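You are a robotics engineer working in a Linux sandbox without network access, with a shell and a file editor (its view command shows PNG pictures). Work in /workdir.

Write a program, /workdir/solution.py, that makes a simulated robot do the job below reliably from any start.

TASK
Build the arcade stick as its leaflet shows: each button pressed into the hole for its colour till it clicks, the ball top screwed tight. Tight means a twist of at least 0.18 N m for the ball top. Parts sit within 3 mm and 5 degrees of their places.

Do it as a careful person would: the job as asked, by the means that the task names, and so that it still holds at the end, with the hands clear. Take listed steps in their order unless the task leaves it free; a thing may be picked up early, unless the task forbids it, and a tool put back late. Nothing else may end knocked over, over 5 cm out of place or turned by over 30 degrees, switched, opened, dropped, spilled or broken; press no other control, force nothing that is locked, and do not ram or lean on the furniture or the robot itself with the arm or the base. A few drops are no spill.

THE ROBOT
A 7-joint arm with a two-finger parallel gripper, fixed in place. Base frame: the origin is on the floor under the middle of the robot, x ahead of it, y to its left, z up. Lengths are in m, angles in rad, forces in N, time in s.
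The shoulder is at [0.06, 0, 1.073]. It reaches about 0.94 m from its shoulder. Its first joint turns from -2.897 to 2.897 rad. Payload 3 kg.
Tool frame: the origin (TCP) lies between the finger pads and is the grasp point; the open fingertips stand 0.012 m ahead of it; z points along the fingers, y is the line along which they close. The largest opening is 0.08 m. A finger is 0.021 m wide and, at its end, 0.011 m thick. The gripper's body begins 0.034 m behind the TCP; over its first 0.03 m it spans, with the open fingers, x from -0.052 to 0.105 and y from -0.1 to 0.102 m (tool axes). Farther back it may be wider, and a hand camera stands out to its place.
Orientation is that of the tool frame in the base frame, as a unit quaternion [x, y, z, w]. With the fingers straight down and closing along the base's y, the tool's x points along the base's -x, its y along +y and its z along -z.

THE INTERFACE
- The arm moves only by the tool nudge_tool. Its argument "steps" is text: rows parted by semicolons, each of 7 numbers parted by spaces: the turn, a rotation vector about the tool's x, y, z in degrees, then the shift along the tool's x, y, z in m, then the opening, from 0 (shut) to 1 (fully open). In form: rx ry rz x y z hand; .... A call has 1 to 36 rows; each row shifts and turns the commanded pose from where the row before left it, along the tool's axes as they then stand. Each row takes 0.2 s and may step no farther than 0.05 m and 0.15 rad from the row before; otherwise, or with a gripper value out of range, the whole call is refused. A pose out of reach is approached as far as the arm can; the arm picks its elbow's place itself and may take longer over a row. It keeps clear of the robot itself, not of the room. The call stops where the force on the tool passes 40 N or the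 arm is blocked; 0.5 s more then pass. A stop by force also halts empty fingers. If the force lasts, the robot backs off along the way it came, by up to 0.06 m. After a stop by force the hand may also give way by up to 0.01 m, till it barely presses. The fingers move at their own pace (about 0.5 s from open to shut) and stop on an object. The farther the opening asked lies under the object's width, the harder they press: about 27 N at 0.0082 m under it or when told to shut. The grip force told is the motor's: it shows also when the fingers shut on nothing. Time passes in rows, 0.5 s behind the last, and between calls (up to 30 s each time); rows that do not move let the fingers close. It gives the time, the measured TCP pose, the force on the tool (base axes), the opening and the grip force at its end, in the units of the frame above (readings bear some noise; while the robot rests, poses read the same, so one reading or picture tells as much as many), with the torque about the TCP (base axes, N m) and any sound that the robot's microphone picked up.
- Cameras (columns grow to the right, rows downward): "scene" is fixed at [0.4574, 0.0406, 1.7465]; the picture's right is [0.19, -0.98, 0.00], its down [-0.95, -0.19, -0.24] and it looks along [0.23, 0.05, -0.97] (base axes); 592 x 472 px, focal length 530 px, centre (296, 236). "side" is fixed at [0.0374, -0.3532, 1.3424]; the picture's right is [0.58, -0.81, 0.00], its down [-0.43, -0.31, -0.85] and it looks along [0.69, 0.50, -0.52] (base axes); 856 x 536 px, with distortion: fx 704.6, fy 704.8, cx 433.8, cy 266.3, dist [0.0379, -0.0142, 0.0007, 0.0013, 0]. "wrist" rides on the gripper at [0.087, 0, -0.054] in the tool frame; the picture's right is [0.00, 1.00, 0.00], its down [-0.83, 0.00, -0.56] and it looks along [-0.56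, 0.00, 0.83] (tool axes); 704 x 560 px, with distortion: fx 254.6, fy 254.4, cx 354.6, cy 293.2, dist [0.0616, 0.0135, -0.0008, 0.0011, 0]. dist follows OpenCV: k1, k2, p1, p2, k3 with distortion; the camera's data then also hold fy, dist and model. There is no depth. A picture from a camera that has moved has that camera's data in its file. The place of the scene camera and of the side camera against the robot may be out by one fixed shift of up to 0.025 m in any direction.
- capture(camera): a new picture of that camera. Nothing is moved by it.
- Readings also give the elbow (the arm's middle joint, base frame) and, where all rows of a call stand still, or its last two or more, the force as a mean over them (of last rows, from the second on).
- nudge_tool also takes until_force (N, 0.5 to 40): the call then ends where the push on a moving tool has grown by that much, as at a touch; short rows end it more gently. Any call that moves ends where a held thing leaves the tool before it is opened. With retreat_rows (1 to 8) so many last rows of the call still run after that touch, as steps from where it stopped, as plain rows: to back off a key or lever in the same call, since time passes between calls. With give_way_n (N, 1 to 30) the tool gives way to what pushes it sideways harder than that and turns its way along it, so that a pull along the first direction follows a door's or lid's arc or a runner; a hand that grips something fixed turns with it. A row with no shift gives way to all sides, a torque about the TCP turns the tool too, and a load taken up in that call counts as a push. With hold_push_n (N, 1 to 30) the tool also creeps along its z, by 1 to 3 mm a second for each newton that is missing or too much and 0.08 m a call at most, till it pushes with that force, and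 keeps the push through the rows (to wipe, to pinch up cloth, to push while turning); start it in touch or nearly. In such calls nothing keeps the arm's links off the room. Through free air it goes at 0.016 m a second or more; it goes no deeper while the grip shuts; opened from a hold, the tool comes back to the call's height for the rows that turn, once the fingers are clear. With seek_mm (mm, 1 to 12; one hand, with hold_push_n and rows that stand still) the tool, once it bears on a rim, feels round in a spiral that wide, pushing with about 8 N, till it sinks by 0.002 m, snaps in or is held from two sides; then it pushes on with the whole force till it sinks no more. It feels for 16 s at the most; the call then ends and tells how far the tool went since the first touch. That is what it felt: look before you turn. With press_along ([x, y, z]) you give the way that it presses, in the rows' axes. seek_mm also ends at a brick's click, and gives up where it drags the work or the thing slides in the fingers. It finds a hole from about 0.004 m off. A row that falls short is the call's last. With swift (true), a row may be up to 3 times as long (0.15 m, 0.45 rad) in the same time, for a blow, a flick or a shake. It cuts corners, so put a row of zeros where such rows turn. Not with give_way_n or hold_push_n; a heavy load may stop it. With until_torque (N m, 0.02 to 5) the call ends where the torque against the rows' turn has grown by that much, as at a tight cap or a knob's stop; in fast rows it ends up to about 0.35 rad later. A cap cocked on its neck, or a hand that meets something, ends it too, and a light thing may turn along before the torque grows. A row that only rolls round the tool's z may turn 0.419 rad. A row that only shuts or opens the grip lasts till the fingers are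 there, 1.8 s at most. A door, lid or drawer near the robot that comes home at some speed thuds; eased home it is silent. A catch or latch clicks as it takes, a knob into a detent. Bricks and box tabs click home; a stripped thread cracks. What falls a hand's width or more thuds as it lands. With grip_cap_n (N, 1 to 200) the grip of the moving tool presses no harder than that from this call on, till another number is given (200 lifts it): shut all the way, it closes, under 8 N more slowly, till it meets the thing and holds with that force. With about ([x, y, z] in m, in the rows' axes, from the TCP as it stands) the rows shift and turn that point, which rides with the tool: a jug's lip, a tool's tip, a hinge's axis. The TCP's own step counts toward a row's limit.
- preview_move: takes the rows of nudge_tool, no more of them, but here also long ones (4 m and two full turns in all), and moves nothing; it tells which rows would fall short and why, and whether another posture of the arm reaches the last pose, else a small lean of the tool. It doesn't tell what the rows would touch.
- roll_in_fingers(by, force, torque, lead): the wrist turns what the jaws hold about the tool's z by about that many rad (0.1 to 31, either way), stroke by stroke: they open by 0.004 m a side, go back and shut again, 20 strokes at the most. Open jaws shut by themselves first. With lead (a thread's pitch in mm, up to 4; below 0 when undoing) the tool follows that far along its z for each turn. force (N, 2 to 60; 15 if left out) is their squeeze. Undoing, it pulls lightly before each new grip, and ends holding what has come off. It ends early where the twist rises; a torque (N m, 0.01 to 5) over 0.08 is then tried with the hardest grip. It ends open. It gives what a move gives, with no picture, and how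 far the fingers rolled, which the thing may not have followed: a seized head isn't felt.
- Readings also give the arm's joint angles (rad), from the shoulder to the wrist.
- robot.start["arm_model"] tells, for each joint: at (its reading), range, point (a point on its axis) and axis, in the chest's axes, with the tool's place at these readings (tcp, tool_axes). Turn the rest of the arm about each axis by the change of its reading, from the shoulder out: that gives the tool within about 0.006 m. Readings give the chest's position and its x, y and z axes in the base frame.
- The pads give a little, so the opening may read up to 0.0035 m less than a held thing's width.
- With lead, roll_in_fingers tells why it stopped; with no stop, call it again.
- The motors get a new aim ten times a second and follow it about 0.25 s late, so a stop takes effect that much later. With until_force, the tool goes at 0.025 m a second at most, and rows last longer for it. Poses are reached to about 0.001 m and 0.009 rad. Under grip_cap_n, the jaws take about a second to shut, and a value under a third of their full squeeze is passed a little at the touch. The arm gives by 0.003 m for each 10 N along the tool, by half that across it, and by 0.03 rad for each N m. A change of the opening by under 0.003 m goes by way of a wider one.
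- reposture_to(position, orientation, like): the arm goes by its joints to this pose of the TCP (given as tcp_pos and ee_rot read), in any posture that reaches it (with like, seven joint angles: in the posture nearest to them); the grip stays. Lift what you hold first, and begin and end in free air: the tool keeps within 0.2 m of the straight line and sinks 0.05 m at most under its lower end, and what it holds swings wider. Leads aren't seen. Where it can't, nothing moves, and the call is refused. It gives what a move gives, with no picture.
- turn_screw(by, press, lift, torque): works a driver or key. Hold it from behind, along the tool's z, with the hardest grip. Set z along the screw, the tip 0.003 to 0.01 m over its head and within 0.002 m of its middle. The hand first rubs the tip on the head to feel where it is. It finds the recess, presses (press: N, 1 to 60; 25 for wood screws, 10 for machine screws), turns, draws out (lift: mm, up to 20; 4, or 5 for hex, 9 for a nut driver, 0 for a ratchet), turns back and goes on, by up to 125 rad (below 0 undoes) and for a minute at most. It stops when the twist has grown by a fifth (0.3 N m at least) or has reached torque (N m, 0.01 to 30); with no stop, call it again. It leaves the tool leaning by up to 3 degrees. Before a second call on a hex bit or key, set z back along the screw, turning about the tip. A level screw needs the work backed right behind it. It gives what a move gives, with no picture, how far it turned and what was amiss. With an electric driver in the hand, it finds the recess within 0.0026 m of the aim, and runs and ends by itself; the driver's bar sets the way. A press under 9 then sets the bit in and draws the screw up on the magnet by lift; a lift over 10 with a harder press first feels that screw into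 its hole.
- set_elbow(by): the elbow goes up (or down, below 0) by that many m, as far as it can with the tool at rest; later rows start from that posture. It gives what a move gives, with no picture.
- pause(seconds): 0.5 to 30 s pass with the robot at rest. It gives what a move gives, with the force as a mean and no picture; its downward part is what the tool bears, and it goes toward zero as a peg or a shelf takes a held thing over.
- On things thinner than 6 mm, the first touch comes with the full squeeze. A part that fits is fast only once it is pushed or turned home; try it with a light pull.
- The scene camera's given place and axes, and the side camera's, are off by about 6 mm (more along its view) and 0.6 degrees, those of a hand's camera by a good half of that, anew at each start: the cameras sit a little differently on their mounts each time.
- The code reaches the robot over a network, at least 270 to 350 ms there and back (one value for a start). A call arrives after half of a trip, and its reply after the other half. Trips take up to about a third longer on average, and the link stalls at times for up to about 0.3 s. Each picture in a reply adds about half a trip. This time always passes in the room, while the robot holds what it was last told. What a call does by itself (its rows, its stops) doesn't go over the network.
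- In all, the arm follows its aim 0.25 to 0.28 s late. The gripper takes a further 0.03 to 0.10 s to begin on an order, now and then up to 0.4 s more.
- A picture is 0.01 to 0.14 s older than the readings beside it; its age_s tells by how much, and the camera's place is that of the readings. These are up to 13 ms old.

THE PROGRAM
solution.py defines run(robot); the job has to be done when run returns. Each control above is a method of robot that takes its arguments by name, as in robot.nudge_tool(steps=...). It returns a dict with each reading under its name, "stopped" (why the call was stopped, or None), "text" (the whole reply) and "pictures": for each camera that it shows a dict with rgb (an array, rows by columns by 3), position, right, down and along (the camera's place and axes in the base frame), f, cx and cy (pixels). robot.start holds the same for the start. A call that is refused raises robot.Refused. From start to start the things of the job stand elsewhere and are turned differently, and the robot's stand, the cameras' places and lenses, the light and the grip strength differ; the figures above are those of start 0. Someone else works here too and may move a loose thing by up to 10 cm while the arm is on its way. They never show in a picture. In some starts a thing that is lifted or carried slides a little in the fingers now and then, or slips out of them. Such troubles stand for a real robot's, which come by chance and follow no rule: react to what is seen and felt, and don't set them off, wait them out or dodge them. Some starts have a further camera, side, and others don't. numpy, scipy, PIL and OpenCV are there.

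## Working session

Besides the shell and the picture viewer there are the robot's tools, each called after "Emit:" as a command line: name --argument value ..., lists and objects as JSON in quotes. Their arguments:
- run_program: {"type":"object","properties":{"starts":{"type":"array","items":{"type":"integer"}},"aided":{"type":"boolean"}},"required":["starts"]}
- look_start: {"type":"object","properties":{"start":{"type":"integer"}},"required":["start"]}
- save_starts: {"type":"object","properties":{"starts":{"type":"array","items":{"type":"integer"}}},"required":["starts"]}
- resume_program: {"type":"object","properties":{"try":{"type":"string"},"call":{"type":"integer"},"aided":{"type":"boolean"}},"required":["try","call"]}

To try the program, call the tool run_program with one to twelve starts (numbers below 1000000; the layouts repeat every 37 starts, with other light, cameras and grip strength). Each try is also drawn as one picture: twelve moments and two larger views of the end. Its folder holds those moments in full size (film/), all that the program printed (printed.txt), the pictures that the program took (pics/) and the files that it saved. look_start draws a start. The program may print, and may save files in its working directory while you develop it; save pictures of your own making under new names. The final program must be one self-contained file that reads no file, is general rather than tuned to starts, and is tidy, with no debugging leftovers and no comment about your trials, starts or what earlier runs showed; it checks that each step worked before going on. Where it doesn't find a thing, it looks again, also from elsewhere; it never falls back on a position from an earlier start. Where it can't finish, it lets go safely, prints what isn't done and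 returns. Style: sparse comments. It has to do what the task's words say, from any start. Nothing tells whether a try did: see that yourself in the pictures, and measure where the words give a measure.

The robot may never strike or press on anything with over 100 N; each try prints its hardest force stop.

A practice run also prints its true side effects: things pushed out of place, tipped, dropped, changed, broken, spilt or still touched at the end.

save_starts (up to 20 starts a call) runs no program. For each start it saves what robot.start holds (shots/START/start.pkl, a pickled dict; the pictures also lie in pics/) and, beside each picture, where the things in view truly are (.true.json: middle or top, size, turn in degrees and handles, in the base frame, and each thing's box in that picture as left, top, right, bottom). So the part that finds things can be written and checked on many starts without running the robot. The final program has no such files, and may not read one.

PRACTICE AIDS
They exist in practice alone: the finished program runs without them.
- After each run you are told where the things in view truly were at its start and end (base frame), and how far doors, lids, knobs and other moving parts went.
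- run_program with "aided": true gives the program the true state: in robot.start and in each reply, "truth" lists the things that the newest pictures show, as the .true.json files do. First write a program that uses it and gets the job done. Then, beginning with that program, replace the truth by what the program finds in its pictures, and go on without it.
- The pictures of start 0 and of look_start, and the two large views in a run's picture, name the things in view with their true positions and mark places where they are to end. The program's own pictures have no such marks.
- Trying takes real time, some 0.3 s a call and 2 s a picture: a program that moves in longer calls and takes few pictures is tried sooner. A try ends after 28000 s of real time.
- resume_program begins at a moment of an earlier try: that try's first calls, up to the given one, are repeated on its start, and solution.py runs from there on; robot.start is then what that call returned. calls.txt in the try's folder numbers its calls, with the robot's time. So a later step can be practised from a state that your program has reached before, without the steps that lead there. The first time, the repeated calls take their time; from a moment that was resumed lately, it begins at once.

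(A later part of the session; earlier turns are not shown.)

```bash
cd /workdir && cat src/c_job.py
```

```text
class Failed(Exception):
    """The job cannot be finished."""


class Setback(Exception):
    """A step went wrong and is to be begun again."""


TIGHT = 0.26
CRUISE = 0.14
DESK_GAP = 4
WRIST_RADIUS = 0.056
SLOW = 2 * MM  # a row's step where something might be touched
YAWS = np.radians(np.arange(0, 360, 7.5))
PITCHES = np.radians(np.arange(-35, 55, 5))


def upright_pitch(axis):
    """The pitch at which an axis, given in the tool's frame, is most nearly upright."""
    return np.arctan2(axis[..., 0], 0.2 * axis[..., 1] ** 2 - axis[..., 2])


class Builder:
    def __init__(self, robot):
        self.robot, self.arm, self.scene = robot, Arm(robot), Scene()
        self.held = None  # a Part in the tool's frame
        self.held_width, self.heap, self.false_starts = 0.0, None, 0

    # Looking and moving

    def carried(self):
        if self.held is None:
            return None
        return Part(self.held.kind, self.arm.position + self.arm.axes @ self.held.centre, self.arm.axes @ self.held.axis)

    def look(self):
        return self.scene.prepare(self.arm.capture())

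    def observe(self):
        view = self.look()
        view.case_seen = self.scene.update(view, self.carried())
        return view

    def polar(self, bearing, radius, height, spin=0.0, pitch=0.0):
        x, y = self.arm.shoulder[:2] + radius * about_z(bearing)[:2, 0]
        return np.array([x, y, self.scene.desk + height, bearing + spin, pitch])

    def hub(self):
        return self.polar(self.arm.bearing(self.scene.case), 0.42, 0.2)

    def gaps(self, poses, gap, but=None):
        points = poses[:, None, :3] + hand_points(gap) @ tool_axes(poses).transpose(0, 2, 1)
        return self.scene.gaps(points, but)

    def routes(self, goals, by_hub):
        """Waypoints to each goal: up, across (turning at the hub if asked) and down."""
        here, cruise = np.tile(self.arm.pose, (len(goals), 1)), self.scene.desk + CRUISE
        up, over = (at_height(poses, np.maximum(poses[:, 2], cruise)) for poses in (here, goals))
        if not by_hub:
            return np.stack([here, up, over, goals], 1)
        hub = self.hub()
        turns = [np.c_[np.tile(hub[:3], (len(goals), 1)), poses[:, 3] - self.arm.bearing(poses) + hub[3], poses[:, 4]]
                 for poses in (here, goals)]
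        return np.stack([here, up, *turns, over, goals], 1)

    def plan(self, goals, costs, gap, but=None, wanted=8 * MM):
        """The cheapest goal that the arm can get to without touching anything: its index and its route."""
        goals = self.arm.unwound(goals)
        gaps = self.gaps(goals, gap, but)
        costs = costs + (np.clip(1 - gaps / wanted, 0, 1) ** 2).sum(1)
        costs = costs + 0.08 * np.abs(goals[:, 3] - self.arm.bearing(goals) + self.arm.joints[6])
        order = [i for i in np.argsort(costs) if gaps[i].min() > 0]
        for first in range(0, len(order), 60):
            batch, options = order[first:first + 60], []
            for by_hub in (False, True):
                routes = self.routes(goals[batch], by_hub)
                counts = (3, 8, 16, 8, 4) if by_hub else (3, 24, 4)
                paths = np.concatenate([np.linspace(routes[:, k], routes[:, k + 1], n + 1, axis=1)[:, 1:]
                                        for k, n in enumerate(counts)], 1)
                able, balls, _ = self.arm.foresee(paths)
                room = np.min(self.scene.room_gaps(balls)[::3], (0, 3)) - WRIST_RADIUS
                able &= room.min(1) > min(8 * MM, room[:, 0].max())
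                options += [(costs[batch[k]] + 0.15 * by_hub + np.clip(1 - room[k, -1] / 0.03, 0, 1) ** 2,
                             batch[k], routes[k], paths[k, 2:-3]) for k in np.flatnonzero(able)]
            for _, index, route, path in sorted(options, key=lambda option: option[0]):
                across = self.gaps(path, max(gap, self.arm.width)).min(1)
                if across.min() > min(across[0], across[-1], 6 * MM) - MM:
                    return index, route
        raise Setback("no free way")

    def move(self, *waypoints, **options):
        """Moves through free air."""
        stopped = self.arm.move(*waypoints, **options)
        self.check_hold()
        if stopped:
            raise Setback(stopped)

    def feel(self, goal, step=SLOW, force=4.0):
        """Goes sideways, then slowly up or down to a pose, and tells whether something was touched on the way."""
        stopped = self.arm.move(at_height(goal, self.arm.position[2]), goal, step=step, until_force=force)
        self.check_hold()
        return bool(stopped)

    def check_hold(self):
        if self.held and self.arm.width < 0.5 * self.held_width:
            self.scene.lose(self.held.kind)
            self.held = None
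            raise Setback("the part slipped out of the fingers")

    def travel(self, goals, costs=0.0):
        _, route = self.plan(np.atleast_2d(goals), costs, self.arm.width, wanted=30 * MM)
        self.move(*route[1:])

    def is_over(self, goals):
        change = goals - self.arm.pose
        return (np.linalg.norm(change[..., :2], axis=-1) < 10 * MM) & (np.abs(wrap(change[..., 3:])).max(-1) < 0.04)

    def yaws(self):
        """The yaws to choose from, and a bonus for keeping the present one."""
        across = self.scene.walls[0][0]
        yaws = np.append(YAWS + np.arctan2(across[1], across[0]), self.arm.pose[3])
        bonus = np.append(np.zeros(len(YAWS)), -0.3)
        if self.held and self.held.kind == "ball":
            spin = wrap(yaws - self.arm.bearing(to_world(self.scene.case, SHAFT)) - 2.6)
            return yaws[np.abs(spin) < 0.7], bonus[np.abs(spin) < 0.7]
        return yaws, bonus

    def untwist(self):
        if self.arm.is_twisted() and not self.held:
            self.travel(raised(self.hub(), 0.08))
            try:
                self.arm.untwist()
            except self.robot.Refused:
                pass

    # Surveying

    def find_case(self):
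        scene, camera = self.scene, self.robot.start["pictures"]["scene"]
        middle = self.arm.bearing(camera["position"] + camera["along"] * (scene.desk - camera["position"][2])
                                  / camera["along"][2])
        for turn in np.radians([0, -30, 30, -65, 65]):
            self.swing_to(middle + turn)
            view = self.look()
            scene.take_white(view)
            case, share, _ = scene.search_case(scene.prepare(view), view.hand, (0, 1, 2, 3))
            if share > 0.6:
                scene.case, scene.desk = case, case[2] - CASE_HEIGHT
                return
        raise Failed("the case is nowhere to be seen")

    def swing_to(self, bearing):
        """Goes round the robot, high over the desk."""
        here = self.arm.pose
        start, count = self.arm.bearing(here), int(abs(bearing - self.arm.bearing(here)) / 0.3) + 2
        self.move(*(self.polar(b, 0.36, 0.44, spin) for b, spin in
                    zip(np.linspace(start, bearing, count), np.linspace(here[3] - start, 0, count))))

    def calibrate(self):
        """Looks at the panel with the hand turned and pitched, which shows how the camera really sits."""
        scene, views, traced = self.scene, [], []
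        shots = [(0, 0, 0.30), (0, 0, 0.20), (0, 30, 0.19), (90, 0, 0.17), (170, 0, 0.17), (170, -25, 0.19), (90, 15, 0.2)]
        for spin, pitch, height in shots * 4:
            pose = np.r_[scene.case[:2], scene.desk + height, self.arm.bearing(scene.case) + np.radians(spin),
                         np.radians(pitch)]
            pose[:2] -= 0.02 * tool_axes(pose)[:2, 0]
            self.move(pose)
            view = self.look()
            case, share, edges = scene.search_case(view, view.hand, (0, 1, 2, 3))
            if share < 0.6:
                continue
            if distance(case, scene.case) > 0.02 or abs(wrap(case[3] - scene.case[3])) > 0.04:
                views, traced = [], []
            scene.case = case
            scene.take_white(view)
            views, traced = views[1 - len(shots):] + [view], traced[1 - len(shots):] + [edges]
            if len(views) == len(shots) and scene.calibrate(views, traced):
                return
        raise Failed("the camera could not be calibrated on the case")

    def survey(self):
        """Maps the desk from high up, then looks it over from nearer."""
        scene, views = self.scene, []
        bearing = self.arm.bearing(scene.case)
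        self.move(at_height(self.arm.pose, scene.desk + 0.3))
        for turn in np.radians([-25, 0, 25]):
            self.swing_to(bearing + turn)
            views.append(self.look())
        self.move(np.r_[scene.case[:2], scene.desk + 0.32, bearing, 0])
        views.append(self.look())
        for view in views:
            scene.locate_case(view)
            scene.locate_stand(view)
            scene.gather(view)
        if not scene.map_desk(self.arm.shoulder):
            raise Failed("the desk could not be made out")
        for view in views:
            scene.update(view)
        self.heap = np.median([part.centre for part in scene.loose if part.kind in COLOURS] or [scene.case[:3]], 0)
        for _ in self.tour(0.15, 0.0, 0.33, over_case=False):
            pass

    def tour(self, spread, spin, extent, over_case=True):
        """Looks over the desk round the parts, and yields after each picture."""
        scene = self.scene
        points = scene.grid.points[::4, ::4].reshape(-1, 3)
        reach, away = (np.linalg.norm(points[:, :2] - place[:2], axis=1) for place in (self.arm.shoulder, self.heap))
        covered = np.min([scene.grid.read(image, points) for image in (scene.to_mat, scene.to_sheet, -scene.off_desk)], 0)
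        beside_case = box_distance(to_local(scene.case, points), CASE_HALF) > 0
        unseen = points[(covered > 0.015) & (reach < 0.9) & (away < extent) & (beside_case | over_case)]
        while len(unseen):
            near = np.linalg.norm(unseen[:, None] - unseen, axis=2) < spread
            best = np.argmax(near.sum(1) / (0.2 + np.linalg.norm(unseen - self.heap, axis=1)))
            target, unseen = unseen[near[best]].mean(0), unseen[~near[best]]
            view = near[best].sum() > 15 and self.view_from_above(target, spread + 0.07, spin)
            if view:
                scene.gather(view)
                scene.map_desk(self.arm.shoulder)
                yield view

    def find(self, kind):
        """The loose parts of a kind that have been seen from two sides, the nearest first."""
        tours = chain(self.tour(0.13, 0.0, 0.45), self.tour(0.12, np.pi, 0.45), self.tour(0.15, np.pi / 2, 0.8))
        tried = []
        while True:
            parts = sorted((part for part in self.scene.loose if part.kind == kind),
                           key=lambda part: distance(part.centre, self.arm.position))
            if any(part.confirmed for part in parts):
                return [part for part in parts if part.confirmed]
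            for part in parts:
                tries = sum(distance(part.centre, place) < 0.06 for place in tried)
                if tries < 3:
                    tried.append(part.centre)
                    self.view_from_above(part.centre, 0.2, (0, np.pi / 2, np.pi)[tries])
                    break
            else:
                if next(tours, None) is None:
                    raise Failed(f"no {kind} part can be found")

    def view_from_above(self, target, height, spin):
        offsets = np.r_[[[0, 0]], 0.06 * circle(6), 0.12 * circle(8)]
        choices = lattice(np.arange(len(offsets)), np.radians([-60, 0, 60, 120, 180]), np.radians([0, 30]))
        shift = offsets[choices[:, 0].astype(int)]
        goals = np.c_[target[:2] + shift, np.full(len(shift), self.scene.desk + height),
                      self.arm.bearing(target) + choices[:, 1], choices[:, 2]]
        try:
            self.travel(goals, 10 * np.linalg.norm(shift, axis=1) + 0.4 * np.abs(choices[:, 1] - spin)
                        + np.abs(choices[:, 2] - spin / 6))
        except Setback:
            return None
        return self.observe()

    def look_at_case(self):
        for height in (0.24, 0.36):
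            view = self.view_from_above(self.scene.case[:3], height, 0.0)
            if view and view.case_seen:
                return view
        return None

    # Picking and placing

    def grasps(self, part, skew):
        """Tool poses that grip a part, their costs, and the part's axis as each takes it. A lying part that is
        taken askew turns in the fingers, till they hold it by its sides or by its ends."""
        shape, (yaws, bonus) = part.shape, self.yaws()
        if part.kind == "ball":
            part = replace(part, axis=self.scene.ball_axis)
        axes = np.tile(part.axis, (len(yaws), 1))
        if not part.stands:
            squares = np.arctan2(part.axis[1], part.axis[0]) + np.array([0, np.pi])
            skews = np.array([skew, skew, -skew, -skew])
            turned = Rotation.from_rotvec(np.outer(wrap(4 * skews) / 4, UP)).apply(part.axis)
            any_way = slice(None if part.kind == "ball" or part.axis[2] < -0.9 else 0)
            yaws, bonus = np.r_[np.tile(squares, 2) + skews, yaws[any_way]], np.r_[np.zeros(4), bonus[any_way]]
            axes = np.r_[turned, axes[any_way]]
        ends = [1, -1] if part.kind == "sleeve" and not part.stands else [1]
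        which, pitch, end = lattice(np.arange(len(yaws)), PITCHES, ends).T
        which = which.astype(int)
        poses, axes = np.c_[np.tile(part.centre, (len(pitch), 1)), yaws[which], pitch], end[:, None] * axes[which]
        costs = bonus[which] - 0.3 * self.is_over(poses)
        if part.stands:
            poses[:, 2] += shape.grip_height - shape.height / 2
        elif part.kind != "ball" and not skew:
            poses[:, :3] += axes * 6.5 * MM
        fingertips = (12 * np.cos(pitch) + 10.5 * np.abs(np.sin(pitch))) * MM
        poses[:, 2] = np.maximum(poses[:, 2], self.scene.floor_under(part.centre) + fingertips + 2.5 * MM)
        if part.stands or skew:
            return poses, costs + 1.2 * np.abs(pitch), axes
        held = np.einsum("ni,nij->nj", axes, tool_axes(poses))
        righted = np.c_[poses[:, :4], np.clip(upright_pitch(held), PITCHES[1], PITCHES[-2])]
        lean = np.arccos(np.clip((tool_axes(righted)[:, 2] * held).sum(1), -1, 1))
        return poses, costs + 0.3 * np.abs(pitch) + 3 * lean, axes

    def plan_grasp(self, parts):
        """The first of the parts that can be got at, its axis as it is taken, the opening and the route."""
        for skew, slack, part in product(np.radians([0, 90, 15, 75, 30, 60]), (11 * MM, 7 * MM), parts):
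            if skew and (part.stands or part.kind == "ball"):
                continue
            goals, costs, axes = self.grasps(part, skew)
            gap = 2 * part.shape.radius * np.cos(skew) + part.shape.height * np.sin(skew) + slack
            try:
                index, route = self.plan(goals, costs, gap, part)
            except Setback:
                continue
< truncated lines 307-345 >
...0
            if grasp is None:
                self.drag(parts[0])
                continue
            part, axis, arm.gap, route = grasp
            goal = route[-1]
            if scene.case_in_doubt and stage and not case_checked:
                stage, case_checked = 0, self.look_at_case()
                continue
            if not self.is_over(goal) or stage == 0:
                self.move(*route[1:-1])
                stage = 1
            elif stage == 1 or distance(arm.position, goal) > 4 * MM:
                if self.feel(raised(goal, 0.03)):
                    raise Setback("something is in the way")
                stage = 2
            elif self.feel(goal, 1.5 * MM) and arm.position[2] > goal[2] + 4 * MM:
                raise Setback("the fingers met something")
            else:
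                return part, axis
            self.observe()
        raise Setback("the part does not stay in place")

    def pick(self, kind):
        """Lifts a part, and tells whether it stood upright."""
        arm, scene = self.arm, self.scene
        self.untwist()
        part, axis = self.close_in(kind)
        if part.centre[2] < scene.floor_under(part.centre) + 3 * MM:
            self.feel(raised(arm.pose, -5 * MM), 0.4 * MM, 2.0)
        gap, part.blur = arm.gap, 4 * MM
        arm.grip(0.0)
        narrower = np.ptp(part.shape.at(0, axis) @ arm.axes[:, 1]) - 1.2 * MM - arm.width
        if kind in BUTTONS and kind in scene.may_lie and part.stands and 3 * MM < narrower < 5 * MM:
            axis = -axis  # gripped by its body, so it stands on its head
        elif abs(narrower) > 2.2 * MM:
            arm.grip(gap)
            scene.lose(kind)
            raise Setback("the fingers missed the part")
        scene.loose.remove(part)
        self.held = Part(kind, (part.centre - arm.position) @ arm.axes * [1, 0, 1], axis @ arm.axes)
        self.held_width = arm.width
        self.move(at_height(arm.pose, scene.desk + CRUISE))
        return axis[2] > 0.95

    def pick_upright(self, kind, straight=False):
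        """Picks a part up; one that lies is first stood up, and one that needs it is taken again from straight above."""
        for _ in range(8):
            stood = self.pick(kind)
            if stood and (not straight or abs(upright_pitch(self.held.axis)) < 0.03):
                return
            self.set_down()
            if kind == "ball" and self.scene.ball_axis[2] < 1:
                self.inspect_ball()
        raise Setback("the part cannot be stood up")

    def let_go(self, gap):
        self.held = None
        self.arm.grip(gap)

    def holding_at(self, centres, yaws, pitch):
        """Tool poses that bring the held part's centre to these places."""
        poses = np.c_[np.broadcast_to(centres, (len(yaws), 3)), yaws, np.broadcast_to(pitch, len(yaws))]
        poses[:, :3] -= tool_axes(poses) @ self.held.centre
        return poses

    def room_at(self, spots, but=None):
        """The room round places on the desk, and how awkward each is for the hand."""
        scene = self.scene
        reach = np.linalg.norm(spots[:, :2] - self.arm.shoulder[:2], axis=1)
        room = np.delete(scene.gaps(spots[:, None], but), DESK_GAP, 1)
        room = np.c_[room, -scene.grid.read(scene.off_desk, spots)]
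        return room.min(1), 80 * (np.clip(0.13 - room, 0, 1) ** 2).sum(1) + 6 * np.clip(np.abs(reach - 0.48) - 0.1, 0, 1)

    def free_spots(self):
        """Some places on the desk with room all round, and their costs."""
        spots = self.scene.grid.points[::4, ::4].reshape(-1, 3)
        room, costs = self.room_at(spots)
        costs += 0.2 * np.linalg.norm(spots[:, :2] - self.arm.position[:2], axis=1) + 10 * (room < 0.03)
        best = []
        for i in np.argsort(costs):
            if len(best) < 8 and all(distance(spots[i], spots[other]) > 0.045 for other in best):
                best.append(i)
        return spots[best], costs[best]

    def set_down(self):
        """Puts the held part on a free piece of desk, as upright as the hand allows."""
        arm, scene, part = self.arm, self.scene, self.held
        gap, wanted = self.held_width + 8 * MM, upright_pitch(part.axis)
        if part.kind != "ball" and not PITCHES[0] - 0.25 < wanted < PITCHES[-1] + 0.25:
            wanted -= np.copysign(np.pi / 2, wanted)  # lay it down, as it would only topple
        pitches = np.append(PITCHES, np.clip(wanted, PITCHES[0], PITCHES[-1]))
        for stage in range(6):
            spots, costs = self.free_spots()
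            spot, yaw, pitch = lattice(np.arange(len(spots)), np.append(YAWS[::2], arm.pose[3]), pitches).T
            spot = spot.astype(int)
            goals = self.holding_at(spots[spot], yaw, pitch)
            goals[:, 2] -= ((part.points - part.centre) @ tool_axes(goals)[:, 2].T).min(0)
            costs = costs[spot] + 3 * np.abs(pitch - wanted) + 0.5 * (np.linalg.norm(goals[:, :2] - arm.position[:2], axis=1) > 0.005)
            _, route = self.plan(goals, costs, gap)
            if stage and self.is_over(route[-1]):
                break
            self.move(*route[1:-1])
            self.observe()
        if not self.feel(raised(route[-1], 6 * MM)):
            self.feel(raised(route[-1], -2 * MM), 0.6 * MM, 2.0)
        placed = self.carried()
        placed.axis = UP if placed.axis[2] > 0.9 else placed.axis
        if part.kind == "ball":
            scene.ball_axis, scene.ball_evidence, placed.axis = placed.axis, 0.3, UP
        placed.confirmed, placed.sight = placed.stands, UP
        scene.loose.append(placed)
        self.let_go(gap)
        self.move(raised(arm.pose, 0.03), step=0.01)
        self.observe()

    def inspect_ball(self):
        """Looks at the ball from low down, on one side after another, till its hole shows clearly."""
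        scene, pitches = self.scene, np.radians([-30, -25, -20, -10, 0])
        for yaw in np.arctan2(scene.ball_axis[1], scene.ball_axis[0]) + np.radians([0, 60, 120, 180, 240, 300]):
            if scene.ball_evidence > 0.4:
                break
            ball = self.find("ball")[0]
            goals = np.c_[np.tile(ball.centre + 8 * MM * UP, (len(pitches), 1)), 0 * pitches + yaw, pitches]
            try:
                _, route = self.plan(goals, 4 * pitches, 0.08, ball)
            except Setback:
                continue
            self.arm.gap = 0.08
            self.move(*route[1:-1])
            self.observe()
            if any(part.kind == "ball" and distance(part.centre, ball.centre) < 8 * MM for part in scene.loose):
                self.feel(route[-1])
                scene.follow_ball(self.look(), ball)

    def line_up(self, local, entry, heights):
        """Brings the held part over a place of the case, its underside just over the entry height. Gives the
        pose at which the underside would be level with the panel, and the least of the heights that is free."""
        arm, scene, stage = self.arm, self.scene, 0
        for _ in range(10):
            yaws, bonus = self.yaws()
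            which, height = lattice(np.arange(len(yaws)), heights).T
            which = which.astype(int)
            centres = to_world(scene.case, local) + (height[:, None] + self.held.shape.height / 2) * UP
            index, route = self.plan(self.holding_at(centres, yaws[which], upright_pitch(self.held.axis)),
                                     bonus[which] + 150 * (height - min(heights)), self.held_width + 6 * MM)
            level = raised(route[-1], -height[index])
            if not self.is_over(level) or stage == 0:
                self.move(*route[1:-1])
                stage = 1
            elif stage == 1 or distance(arm.position, level) > 3 * MM:
                if self.feel(raised(level, entry + 9 * MM)):
                    raise Setback("something is in the way")
                stage = 2
            else:
                return level, height[index]
            if not self.observe().case_seen:
                if stage == 1:
                    self.look_at_case()
                stage = 0
        raise Setback("the case cannot be made out")

    def seek(self):
        """Feels for the way in with the held part, and pushes it lightly down."""
        self.arm.nudge([[0] * 6] * 2, hold_push_n=3, seek_mm=5, press_along=(-UP @ self.arm.axes).tolist())
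        self.check_hold()

    def insert(self, local, entry, lip, heights):
        """Lowers the held part past the lip on which it could catch, and lets it go."""
        arm = self.arm
        for _ in range(3):
            level, lowest = self.line_up(local, entry, heights)
            if self.feel(raised(level, lowest), MM, 2.5):
                self.seek()
            if arm.position[2] - level[2] < max(lip - 3 * MM, lowest + 1.5 * MM):
                self.let_go(self.held_width + 6 * MM)
                self.move(raised(arm.pose, 0.02), step=0.01)
                return
            self.move(raised(level, entry + 9 * MM), step=0.005)
        raise Setback("the part does not go in")

    def press_home(self, hole):
        """Presses a button with the shut fingers till it clicks."""
        arm, scene = self.arm, self.scene
        top = to_world(scene.case, HOLES[hole]) + (SHAPES["teal"].height - BUTTON_DEPTH + 12 * MM) * UP
        yaws, bonus = self.yaws()
        _, route = self.plan(np.c_[np.tile(top + 4 * MM * UP, (len(yaws), 1)), yaws, 0 * yaws], bonus, 0.0)
        goal, arm.gap = raised(route[-1], -4 * MM), 0.0
        self.move(*([] if self.is_over(goal) else route[1:-1]), raised(goal, 0.02))
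        for force in (4, 10, 18, 26):
            if "snap" in arm.heard or not self.feel(raised(goal, -0.01), MM, force):
                break
            self.move(raised(arm.pose, 5 * MM))
        self.move(raised(goal, 0.02))
        if "snap" not in arm.heard:
            raise Setback("the button does not click")

    def start_thread(self):
        """Sets the ball on the shaft and turns it till a light pull shows that the thread has taken."""
        arm = self.arm
        for _ in range(2):
            level, _ = self.line_up(SHAFT, SHAFT_HEIGHT, [SHAFT_HEIGHT - 10 * MM])
            if not self.feel(raised(level, SHAFT_HEIGHT - 9 * MM), 0.6 * MM, 2.0):
                raise Setback("the ball does not meet the shaft")
            self.seek()
            self.look()
            if arm.position[2] - level[2] < SHAFT_HEIGHT - 2.5 * MM:
                turns = np.linspace(0, -3.0, 16)[1:]
                arm.follow(self.holding_at(self.carried().centre, arm.pose[3] + turns, arm.pose[4]), hold_push_n=4)
                self.check_hold()
                top = arm.position[2]
                if self.feel(raised(arm.pose, 5 * MM), 0.5 * MM, 3.0):
                    self.move(at_height(arm.pose, top))
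                    return True
            self.move(raised(arm.pose, 0.015), step=0.005)
        return False

    def tighten(self):
        """Screws the ball down till the twist reaches TIGHT."""
        arm = self.arm
        if not self.held:
            yaws, bonus = self.yaws()
            centre = to_world(self.scene.case, STEPS[-1][1]) + 5 * MM * UP
            _, route = self.plan(np.c_[np.tile(centre, (len(yaws), 1)), yaws, 0 * yaws], bonus, 0.05)
            arm.gap = 0.05
            self.move(*route[1:-1])
            if self.feel(route[-1]):
                raise Setback("the fingers met something")
        self.held = None
        for _ in range(4):
            stopped = arm.read(self.robot.roll_in_fingers(by=20, force=20, torque=TIGHT, lead=1.0))
            if stopped:
                break
        arm.grip(0.05)
        self.move(raised(arm.pose, 0.06), step=0.01)
        if "torque asked for" not in (stopped or ""):
            raise Setback(stopped or "the ball does not get tight")

    def bring(self, step):
        kind = STEPS[step][0]
        self.pick_upright(kind, straight=kind == "ball")
        self.arm.heard = ""
        if kind in BUTTONS:
            self.insert(HOLES[step], 0.0, 0.0, np.array([-11, -9, -7, -5, -3.5]) * MM)
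        elif kind == "sleeve":
            self.insert(SHAFT, SHAFT_HEIGHT, 25 * MM, np.array([4]) * MM)
        elif kind == "washer":
            self.insert(SHAFT, SHAFT_HEIGHT, 28 * MM, np.array([8, 10, 12, 15, 18]) * MM)
        elif not self.start_thread():
            self.set_down()
            self.false_starts += 1
            self.scene.ball_evidence = 0.25 / self.false_starts  # a wrong guess, too, turns the hole into view
            self.inspect_ball()
            raise Setback("the thread does not take")

    def is_in_place(self, step):
        """Looks for a step's part on the case, if need be from several sides."""
        for spin in (0.0, np.pi / 2, np.pi):
            view = self.view_from_above(to_world(self.scene.case, STEPS[step][1]), 0.19, spin)
            if view and view.case_seen and self.scene.shows_in_place(view, step):
                return True
        return False

    def fit(self, step):
        """Does one step of the leaflet. After a setback the part may be on the case already."""
        kind = STEPS[step][0]
        for attempt in range(8):
            try:
                if attempt:
                    self.recover()
                if not (attempt and self.is_in_place(step)):
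                    self.bring(step)
                if kind in BUTTONS:
                    return self.press_home(step)
                if kind == "ball":
                    self.tighten()
                if self.is_in_place(step):
                    return None
                raise Setback("the part is not seen in its place")
            except Setback as setback:
                reason = setback
        raise Failed(reason)

    def rise(self):
        self.arm.move(at_height(self.arm.pose, max(self.arm.position[2], self.scene.desk + CRUISE)), step=0.015)

    def recover(self):
        self.rise()
        self.check_hold()
        self.observe()
        self.look_at_case()
        if self.held:
            self.set_down()

    def build(self):
        self.find_case()
        self.calibrate()
        self.survey()
        while self.scene.done < len(STEPS):
            self.fit(self.scene.done)
            self.scene.done += 1

    def withdraw(self):
        """Puts down what the hand holds and takes the hand clear."""
        self.rise()
        if self.held:
            try:
                self.set_down()
            except Setback:
                self.arm.move(at_height(self.arm.pose, self.scene.desk), step=MM, until_force=3)
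                self.let_go(self.held_width + 8 * MM)
            self.rise()


def run(robot):
    builder = Builder(robot)
    try:
        builder.build()
        print("The arcade stick is built.")
    except (Failed, Setback, robot.Refused) as trouble:
        print(f"Stopped: {trouble}.")
        print("Not done:", ", ".join(kind + " button" * (kind in BUTTONS) for kind, _ in STEPS[builder.scene.done:]))
        builder.withdraw()
```

```bash
cd /workdir && sed -n 300,350p src/c_job.py && cat src/b_arm.py && cat src/dbg.py
```

```text
                continue
            goals, costs, axes = self.grasps(part, skew)
            gap = 2 * part.shape.radius * np.cos(skew) + part.shape.height * np.sin(skew) + slack
            try:
                index, route = self.plan(goals, costs, gap, part)
            except Setback:
                continue
            return part, axes[index], gap, route
        return None

    def drag(self, part):
        """Draws a part that cannot be gripped towards more room, with the shut fingertips on its top."""
        arm, (yaws, bonus) = self.arm, self.yaws()
        top = np.append(part.centre[:2], part.points[:, 2].max() + 12 * MM)
        yaw, pitch = lattice(yaws, PITCHES[3:12]).T
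        goals = np.c_[np.tile(top + 3 * MM * UP, (len(yaw), 1)), yaw, pitch]
        goals[:, :3] += 12 * MM * (-UP - tool_axes(goals)[..., 2])
        _, route = self.plan(goals, 4 * np.abs(pitch), 0.0, part)
        shifts = np.pad(np.r_[0.03 * circle(16), 0.05 * circle(16)], ((0, 0), (0, 3)))
        ways = np.linspace(0, 1, 6)[:, None, None] * shifts
        room, costs = self.room_at((at_height(part.centre, self.scene.desk) + ways[..., :3]).reshape(-1, 3), part)
        room = room.reshape(6, -1)
        hand = self.gaps((route[-1] + ways).reshape(-1, 5), 0.0, part).reshape(6, len(shifts), -1).min((0, 2))
        free = (hand > 0) & (room.min(0) > np.minimum(room[0] - MM, part.shape.radius + 8 * MM))
        if not free.any():
            raise Setback("the part is out of reach")
        shift = shifts[np.argmin(costs[-len(shifts):] + 100 * ~free)]
        arm.gap = 0.0
        self.move(*route[1:-1])
        self.observe()
        if any(distance(other.centre, part.centre) < 5 * MM for other in self.scene.loose):
            if not self.feel(raised(route[-1], 3 * MM)) and self.feel(raised(route[-1], -7 * MM), 0.5 * MM, 1.5):
                arm.move(arm.pose + shift, step=3 * MM, hold_push_n=2, press_along=(-UP @ arm.axes).tolist())
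            self.rise()
            self.scene.lose(part.kind)
            self.observe()

    def close_in(self, kind):
        """Brings the open fingers round a part, looking again at each stage."""
        arm, scene, stage, case_checked = self.arm, self.scene, 0, False
        for _ in range(12):
            parts = self.find(kind)
            grasp = self.plan_grasp(parts)
            if grasp is None:
                self.view_from_above(parts[0].centre, 0.2, 0.0)
                grasp, stage = self.plan_grasp(parts := self.find(kind)), 0
            if grasp is None:
                self.drag(parts[0])
                continue
            part, axis, arm.gap, route = grasp
            goal = route[-1]


def tool_axes(poses):
    """Rotation matrices of poses; a pitch above zero lifts the camera's side of the hand."""
    yaw, pitch = poses[..., 3], poses[..., 4:]
    ahead = np.stack([np.cos(yaw), np.sin(yaw), np.zeros_like(yaw)], -1)
    return np.stack([np.sin(pitch) * UP - np.cos(pitch) * ahead, np.cross(UP, ahead),
                     -np.cos(pitch) * UP - np.sin(pitch) * ahead], -1)


def raised(pose, by):
    return pose + by * np.eye(5)[2]


def at_height(poses, z):
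    poses = np.array(poses, float)
    poses[..., 2] = z
    return poses


def hand_points(gap):
    """Surface points of the fingers, the palm, the camera on its stalk and the box opposite."""
    across = np.linspace(-102, 102, 19)
    x, y = lattice([-29, -19, -10, 0, 10, 19, 29], across).T
    palm = np.c_[x, y, -np.maximum(np.interp(np.abs(x), [10, 19, 29], [23, 26, 31]), np.interp(np.abs(y), [66, 102], [23, 37]))]
    pieces = [palm, lattice([-33, 33], across[::2], [-38, -65, -100]), lattice([-53, -40], [-24, -8, 8, 24], [-47, -85]),
              lattice([45, 60], [0], [-60]), lattice([72, 88, 105], [-16, 0, 16], [-49, -78])]
    return np.concatenate([np.concatenate(pieces) * MM, *finger_points(gap)])


class Arm:
    """Moves the tool, and foresees how the joints will follow it."""

    def __init__(self, robot):
        self.robot, self.heard, self.mounts = robot, "", []
        start, model = robot.start, robot.start["arm_model"]
        chest, axes = np.array(start["chest position"]), np.array(start["chest axes"])
        self.rest, self.limits = np.array(model["at"]), np.array(model["range"])
        self.pivots, self.pivot_axes = chest + model["point"] @ axes, unit(model["axis"] @ axes)
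        self.rest_tool = chest + model["tcp"] @ axes, (model["tool_axes"] @ axes).T
        self.shoulder = self.pivots[0]
        self.read(start)
        self.gap = self.width

    def read(self, reply):
        self.position, self.axes = np.array(reply["tcp_pos"]), Rotation.from_quat(reply["ee_rot"]).as_matrix()
        self.joints, self.width = np.array(reply["joint angles"]), reply["grip_width"]
        self.force = np.array(reply["ft_force"])
        self.heard += "".join(line for line in reply["text"].splitlines() if line.startswith("heard"))
        return reply["stopped"]

    def bearing(self, poses):
        return np.arctan2(poses[..., 1] - self.shoulder[1], poses[..., 0] - self.shoulder[0])

    def unwound(self, poses):
        """The poses with the yaws at which the wrist's last joint reaches them."""
        poses = np.array(poses, float)
        middle = self.bearing(poses) - self.limits[6].mean()
        poses[..., 3] = middle + wrap(poses[..., 3] - middle)
        return poses

    @property
    def pose(self):
        yaw, middle = np.arctan2(-self.axes[0, 1], self.axes[1, 1]), self.bearing(self.position) - self.joints[6]
        return np.r_[self.position, middle + wrap(yaw - middle), np.arcsin(self.axes[2, 0])]

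    def capture(self):
        """A wrist picture. The camera's place is read more finely than the tool's, so it renews that too."""
        picture = self.robot.capture(camera="wrist")["pictures"]["wrist"]
        view = View(picture, self.position, self.axes, self.width)
        position, axes = view.given
        self.mounts.append(axes.T @ np.c_[self.axes, self.position - position])
        mount = np.mean(self.mounts, 0)
        self.axes = view.tool_axes = Rotation.from_matrix(axes @ mount[:, :3]).as_matrix()
        self.position = view.tool_position = position + axes @ mount[:, 3]
        return view

    def follow(self, poses, **options):
        """Takes one row to each pose; gives the reason if it was stopped."""
        for first in range(0, len(poses), 34):
            position, axes, rows = self.position, self.axes, []
            for pose in poses[first:first + 34]:
                turned = tool_axes(pose)
                turn = Rotation.from_matrix(axes.T @ turned).as_rotvec(degrees=True)
                rows.append([*turn, *(pose[:3] - position) @ axes])
                position, axes = pose[:3], turned
            stopped = self.nudge(rows + [[0] * 6] * 2, **options)
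            if stopped:
                return stopped
        return None

    def nudge(self, rows, **options):
        steps = ";".join(" ".join(f"{value:.6f}" for value in (*row, min(self.gap / 0.08, 1))) for row in rows)
        return self.read(self.robot.nudge_tool(steps=steps, **options))

    def move(self, *waypoints, step=0.03, **options):
        poses, last = [], self.pose
        for goal in waypoints:
            change = goal - last
            rows = max(np.linalg.norm(change[:3]) / step, np.linalg.norm(change[3:]) / 0.11)
            if rows > 0.02 or goal is waypoints[-1]:
                poses += list(np.linspace(last, goal, int(np.ceil(rows)) + 1 + (rows == 0))[1:])
                last = goal
        return self.follow(poses, **options)

    def grip(self, gap):
        self.gap = gap
        self.nudge([[0] * 6] * 2)

    def chain(self, joints):
        """The pivots, their axes and the tool's place for each row of joint angles."""
        turn, shift, pivots, axes = np.tile(np.eye(3), (len(joints), 1, 1)), np.zeros((len(joints), 3)), [], []
        for pivot, axis, angles in zip(self.pivots, self.pivot_axes, (joints - self.rest).T):
            pivots.append(turn @ pivot + shift)
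            axes.append(turn @ axis)
            turn = turn @ Rotation.from_rotvec(angles[:, None] * axis).as_matrix()
            shift = pivots[-1] - turn @ pivot
        return np.stack(pivots, 1), np.stack(axes, 1), turn @ self.rest_tool[0] + shift, turn @ self.rest_tool[1]

    def foresee(self, paths):
        """For each path of poses: whether the joints can follow it, and the balls that hold the wrist on the way."""
        joints, able, balls = np.tile(self.joints, (len(paths), 1)), np.ones(len(paths), bool), []
        allowed = np.minimum(self.limits[:, 0] + 0.06, self.joints), np.maximum(self.limits[:, 1] - 0.06, self.joints)
        for poses in paths.transpose(1, 0, 2):
            for _ in range(3):
                pivots, axes, position, turn = self.chain(joints)
                error = np.c_[poses[:, :3] - position,
                              Rotation.from_matrix(tool_axes(poses) @ turn.transpose(0, 2, 1)).as_rotvec()]
                rates = np.concatenate([np.cross(axes, position[:, None] - pivots), axes], 2)
                pull = np.linalg.solve(rates.transpose(0, 2, 1) @ rates + 1e-5 * np.eye(6), error[..., None])
                joints = joints + np.clip((rates @ pull)[..., 0], -0.5, 0.5)
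            able &= (np.abs(error).max(1) < 2 * MM) & ((joints >= allowed[0]) & (joints <= allowed[1])).all(1)
            wrist, forearm, side = pivots[:, 4], axes[:, 4], axes[:, 5]
            balls.append([wrist, wrist + 0.075 * side, wrist + 0.075 * side - 0.09 * forearm, wrist - 0.18 * forearm]
                         + [position - back * turn[..., 2] for back in (0.135, 0.18, 0.225)])
        return able, np.transpose(balls, (2, 0, 1, 3)), joints

    def is_twisted(self):
        return abs(self.joints[2]) > 0.8

    def untwist(self):
        """Brings the elbow back over the line from the shoulder to the wrist."""
        bearing = self.bearing(self.position)
        upright = [bearing, -0.2, 0, self.joints[3], 0, 1.1, bearing - self.pose[3]]
        self.read(self.robot.reposture_to(position=self.position.tolist(), like=[float(q) for q in upright],
                                          orientation=Rotation.from_matrix(self.axes).as_quat().tolist()))


# ---- practice-only tracing
import pickle, time, traceback, sys
np.set_printoptions(suppress=True, precision=1, linewidth=200)
LOG = open('log.txt', 'w'); SHOTS = []
def say(*a): print(*a, file=LOG, flush=True)
class Spy:
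    def __init__(s, robot): s.r = robot; s.start = robot.start; s.Refused = robot.Refused; s.truth = None; s.n = 0; s.t = 0
    def __getattr__(s, name):
        f = getattr(s.r, name)
        def call(**k):
            r = f(**k); s.n += 1
            if name == 'capture': s.truth = r.get('truth'); s.pic = r['pictures']['wrist']; return r
            if 'tcp_pos' not in r: return r
            s.t = r['time']
            skip = ('time','tcp_pos','ee_rot','ft_force','moment','grip_width','grip_force','joint angles','elbow','joints allow','chest','stops so far')
            extra = [l for l in r['text'].split('\n') if not l.startswith(skip)]
            fr = sys._getframe(1); who = []
            while fr: who.append(fr.f_code.co_name); fr = fr.f_back
            who = [w for w in who if w in vars(Builder) and w != 'attempt'][:3]
            say(s.n, name[:5], '<'.join(who), 't%.0f' % s.t, 'rows', k.get('steps','').count(';')+1, np.array(r['tcp_pos'])*1000, 'F', r['ft_force'], 'Mz', r['moment'][2], 'w%.1f' % (r['grip_width']*1000), 'q', np.array(r['joint angles']), extra or '', r['stopped'] or '')
            return r
        return call
_look, _observe, _plan, _run = Builder.look, Builder.observe, Builder.plan, run
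NAME = {'start':'small','sleeve':'shaft','washer':'dust','ball':'ball'}
def terr(b, p):
    T = [a for a in b.robot.truth or [] if a['name'].startswith(NAME.get(p.kind, 'arcade b'))]
    if not T: return ''
    a = min(T, key=lambda a: np.linalg.norm(p.centre - a['centre'])); return 'err%s tilt%d' % ((p.centre - a['centre'])*1000, a['tilt'])
def look(b):
    v = _look(b); sc = b.scene; fr = sys._getframe(1); who = []
    while fr: who.append(fr.f_code.co_name); fr = fr.f_back
    who = [w for w in who if w in vars(Builder) and w not in ('attempt', 'observe')][:2]
    pic = dict(b.robot.pic); pic['rgb'] = cv2.imencode('.png', pic['rgb'])[1]
    SHOTS.append(dict(pic=pic, p=v.tool_position, R=v.tool_axes, w=v.gap, truth=b.robot.truth, n=b.robot.n, who=who, held=b.held and (b.held.kind, b.held.centre, b.held.axis),
        state=dict(correction=sc.correction, edge_bias=sc.edge_bias, white=sc.white, desk=sc.desk, case=sc.case, stand=sc.stand, done=sc.done, may_lie=set(sc.may_lie))))
    say(b.robot.n, 'LOOK #%d' % (len(SHOTS)-1), who, 'cpu%.0f' % time.process_time(), ('held ' + b.held.kind + ' ' + terr(b, b.carried())) if b.held else '')
    if b.held:
        a = min([a for a in b.robot.truth or [] if a['name'].startswith(NAME.get(b.held.kind, 'arcade b'))], key=lambda a: np.linalg.norm(b.arm.position - a['centre']), default=None)
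        if a: say('    in hand', (a['centre'] - b.arm.position) @ b.arm.axes * 1000, 'believed', b.held.centre * 1000)
    return v
ORACLE = False
def observe(b):
    v = _observe(b); sc = b.scene
    if ORACLE:
        for kind in ('start', 'sleeve', 'washer'):
            a = next((a for a in b.robot.truth or [] if a['name'].startswith(NAME[kind])), None)
            if a and sc.count_loose(kind) and not (b.held and b.held.kind == kind) and a['tilt'] < 10:
                sc.loose = [p for p in sc.loose if p.kind != kind and distance(p.centre, np.array(a['centre'])) > .015] + [Part(kind, np.array(a['centre']), UP, .9, .001, UP, True)]
    T = [a for a in b.robot.truth or [] if 'case' in a['name']]
    near = min(sc.loose, key=lambda p: distance(p.centre, b.arm.position), default=None)
    say('    case', 'DOUBT' if sc.case_in_doubt else v.case_seen, sc.case[:3]*1000, (sc.case[:2]-T[0]['centre'][:2])*1000 if T else '', 'loose', ' '.join(p.kind[:2]+'%d' % (p.match*100)+('L' if p.axis[2] < .9 else '')+('' if p.confirmed else '?') for p in sc.loose),
        ('ball tilt %.0f az %.0f ev %.2f' % (np.degrees(np.arccos(sc.ball_axis[2])), np.degrees(np.arctan2(sc.ball_axis[1], sc.ball_axis[0])), sc.ball_evidence)) if sc.done == 11 else '',
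        ('| near %s %s %s' % (near.kind, near.centre*1000, terr(b, near))) if near and distance(near.centre, b.arm.position) < .03 else '')
    return v
def plan(b, goals, costs, gap, *a, **k):
    try: i, route = _plan(b, goals, costs, gap, *a, **k)
    except Setback:
        say('    NOPLAN', goals[0][:3]*1000, b.gaps(goals, gap, *a).max(0)*1000, 'free', (b.gaps(goals, gap, *a).min(1) > 0).sum()); raise
    g = route[-1]; say('    plan', g[:3]*1000, 'spin %.0f pitch %.0f' % (np.degrees(g[3]-b.arm.bearing(g)), np.degrees(g[4])), 'legs', len(route), 'gaps', np.minimum(b.gaps(g[None], gap, *a)[0]*1000, 99).astype(int))
    return i, route
Builder.look, Builder.observe, Builder.plan = look, observe, plan
def sinit(s, why):
    Exception.__init__(s, why)
    if why != 'no free way': print('again@%d:' % B.robot.n, why); say('!!!! SETBACK', why); COUNT.append(why)
    if len(COUNT) == LIMIT: COUNT.append(0); raise Failed('too many setbacks for practice')
COUNT, LIMIT = [], 6
Setback.__init__ = sinit
_init = Builder.__init__
def init(b, robot):
    global B; B = b; _init(b, robot)
Builder.__init__ = init
def run(robot):
    spy = Spy(robot)
    try: _run(spy)
    except Exception: print(traceback.format_exc()[-600:]); say(traceback.format_exc())
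    finally:
        print('calls', spy.n, 'pics', len(SHOTS), 'simt', spy.t, 'cpu', round(time.process_time()))
        sc = B.scene
        pickle.dump(SHOTS, open('shots.pkl', 'wb'))
        if sc.grid: pickle.dump({k: getattr(sc, k) for k in ('to_mat','to_tall','to_sheet','past_sheet_edge','off_desk','walls')} | dict(corner=sc.grid.corner), open('map.pkl', 'wb'))
```

Emit:
run_program --starts '[35]' --aided true

```text
start 35: the program ran to its end; ended at 371 s after 96 calls; force stops 0; side effects: none; picture: runs/026_start35/film.png
truly, at the start (base frame, m): arcade stick case middle [0.45, -0.136, 0.786], turned -137.0 degrees; shaft sleeve middle [0.642, -0.053, 0.747], turned 30.0 degrees; dust washer middle [0.736, -0.047, 0.763], turned -146.0 degrees; arcade button middle [0.667, -0.234, 0.753], turned 172.0 degrees; arcade button middle [0.486, 0.083, 0.753], turned -131.0 degrees; arcade button middle [0.79, 0.114, 0.753], turned 8.0 degrees; arcade button middle [0.66, 0.068, 0.753], turned 121.0 degrees; arcade button middle [0.554, 0.138, 0.753], turned 137.0 degrees; arcade button middle [0.754, -0.159, 0.753], turned 70.0 degrees; arcade button middle [0.604, -0.198, 0.753], turned -163.0 degrees; arcade button middle [0.89, 0.016, 0.753], turned -143.0 degrees; small start button middle [0.595, -0.027, 0.753], turned 118.0 degrees; ball top middle [0.697, 0.216, 0.756], turned 30.0 degrees; peg stand middle [0.741, -0.044, 0.753], turned -146.0 degrees; memory stick middle [0.33, -0.304, 0.769], turned -135.0 degrees; thumb nut middle [0.244, -0.216, 0.762], turned -135.0 degrees
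truly, at the end (base frame, m): arcade stick case middle [0.411, -0.092, 0.786], turned -143.0 degrees; shaft sleeve middle [0.474, -0.034, 0.808], turned -164.0 degrees; dust washer middle [0.736, -0.047, 0.763], turned -146.0 degrees; arcade button middle [0.667, -0.234, 0.753], turned 172.0 degrees; arcade button middle [0.486, 0.083, 0.753], turned -131.0 degrees; arcade button middle [0.79, 0.114, 0.753], turned 8.0 degrees; arcade button middle [0.66, 0.068, 0.753], turned 121.0 degrees; arcade button middle [0.554, 0.138, 0.753], turned 137.0 degrees; arcade button middle [0.754, -0.159, 0.753], turned 70.0 degrees; arcade button middle [0.585, -0.239, 0.753], turned -163.0 degrees; arcade button middle [0.89, 0.016, 0.753], turned -143.0 degrees; small start button middle [0.596, 0.022, 0.753], turned 118.0 degrees; ball top middle [0.679, 0.197, 0.757], turned -20.0 degrees; peg stand middle [0.741, -0.044, 0.753], turned -146.0 degrees; memory stick middle [0.33, -0.304, 0.769], turned -135.0 degrees; memory stick middle [0.295, -0.339, 0.769], turned -135.0 degrees
start [595.5 -27.2 753.4]
[(array([596.,  22., 753.]), 0)]
teal [ 604.4 -196.7  753.4]
[(array([ 585., -239.,  753.]), 0)]
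ball [696.7 215.3 756.9]
[(array([679., 197., 757.]), 84)]
calls 96 pics 34 simt 370.4 cpu 115
```

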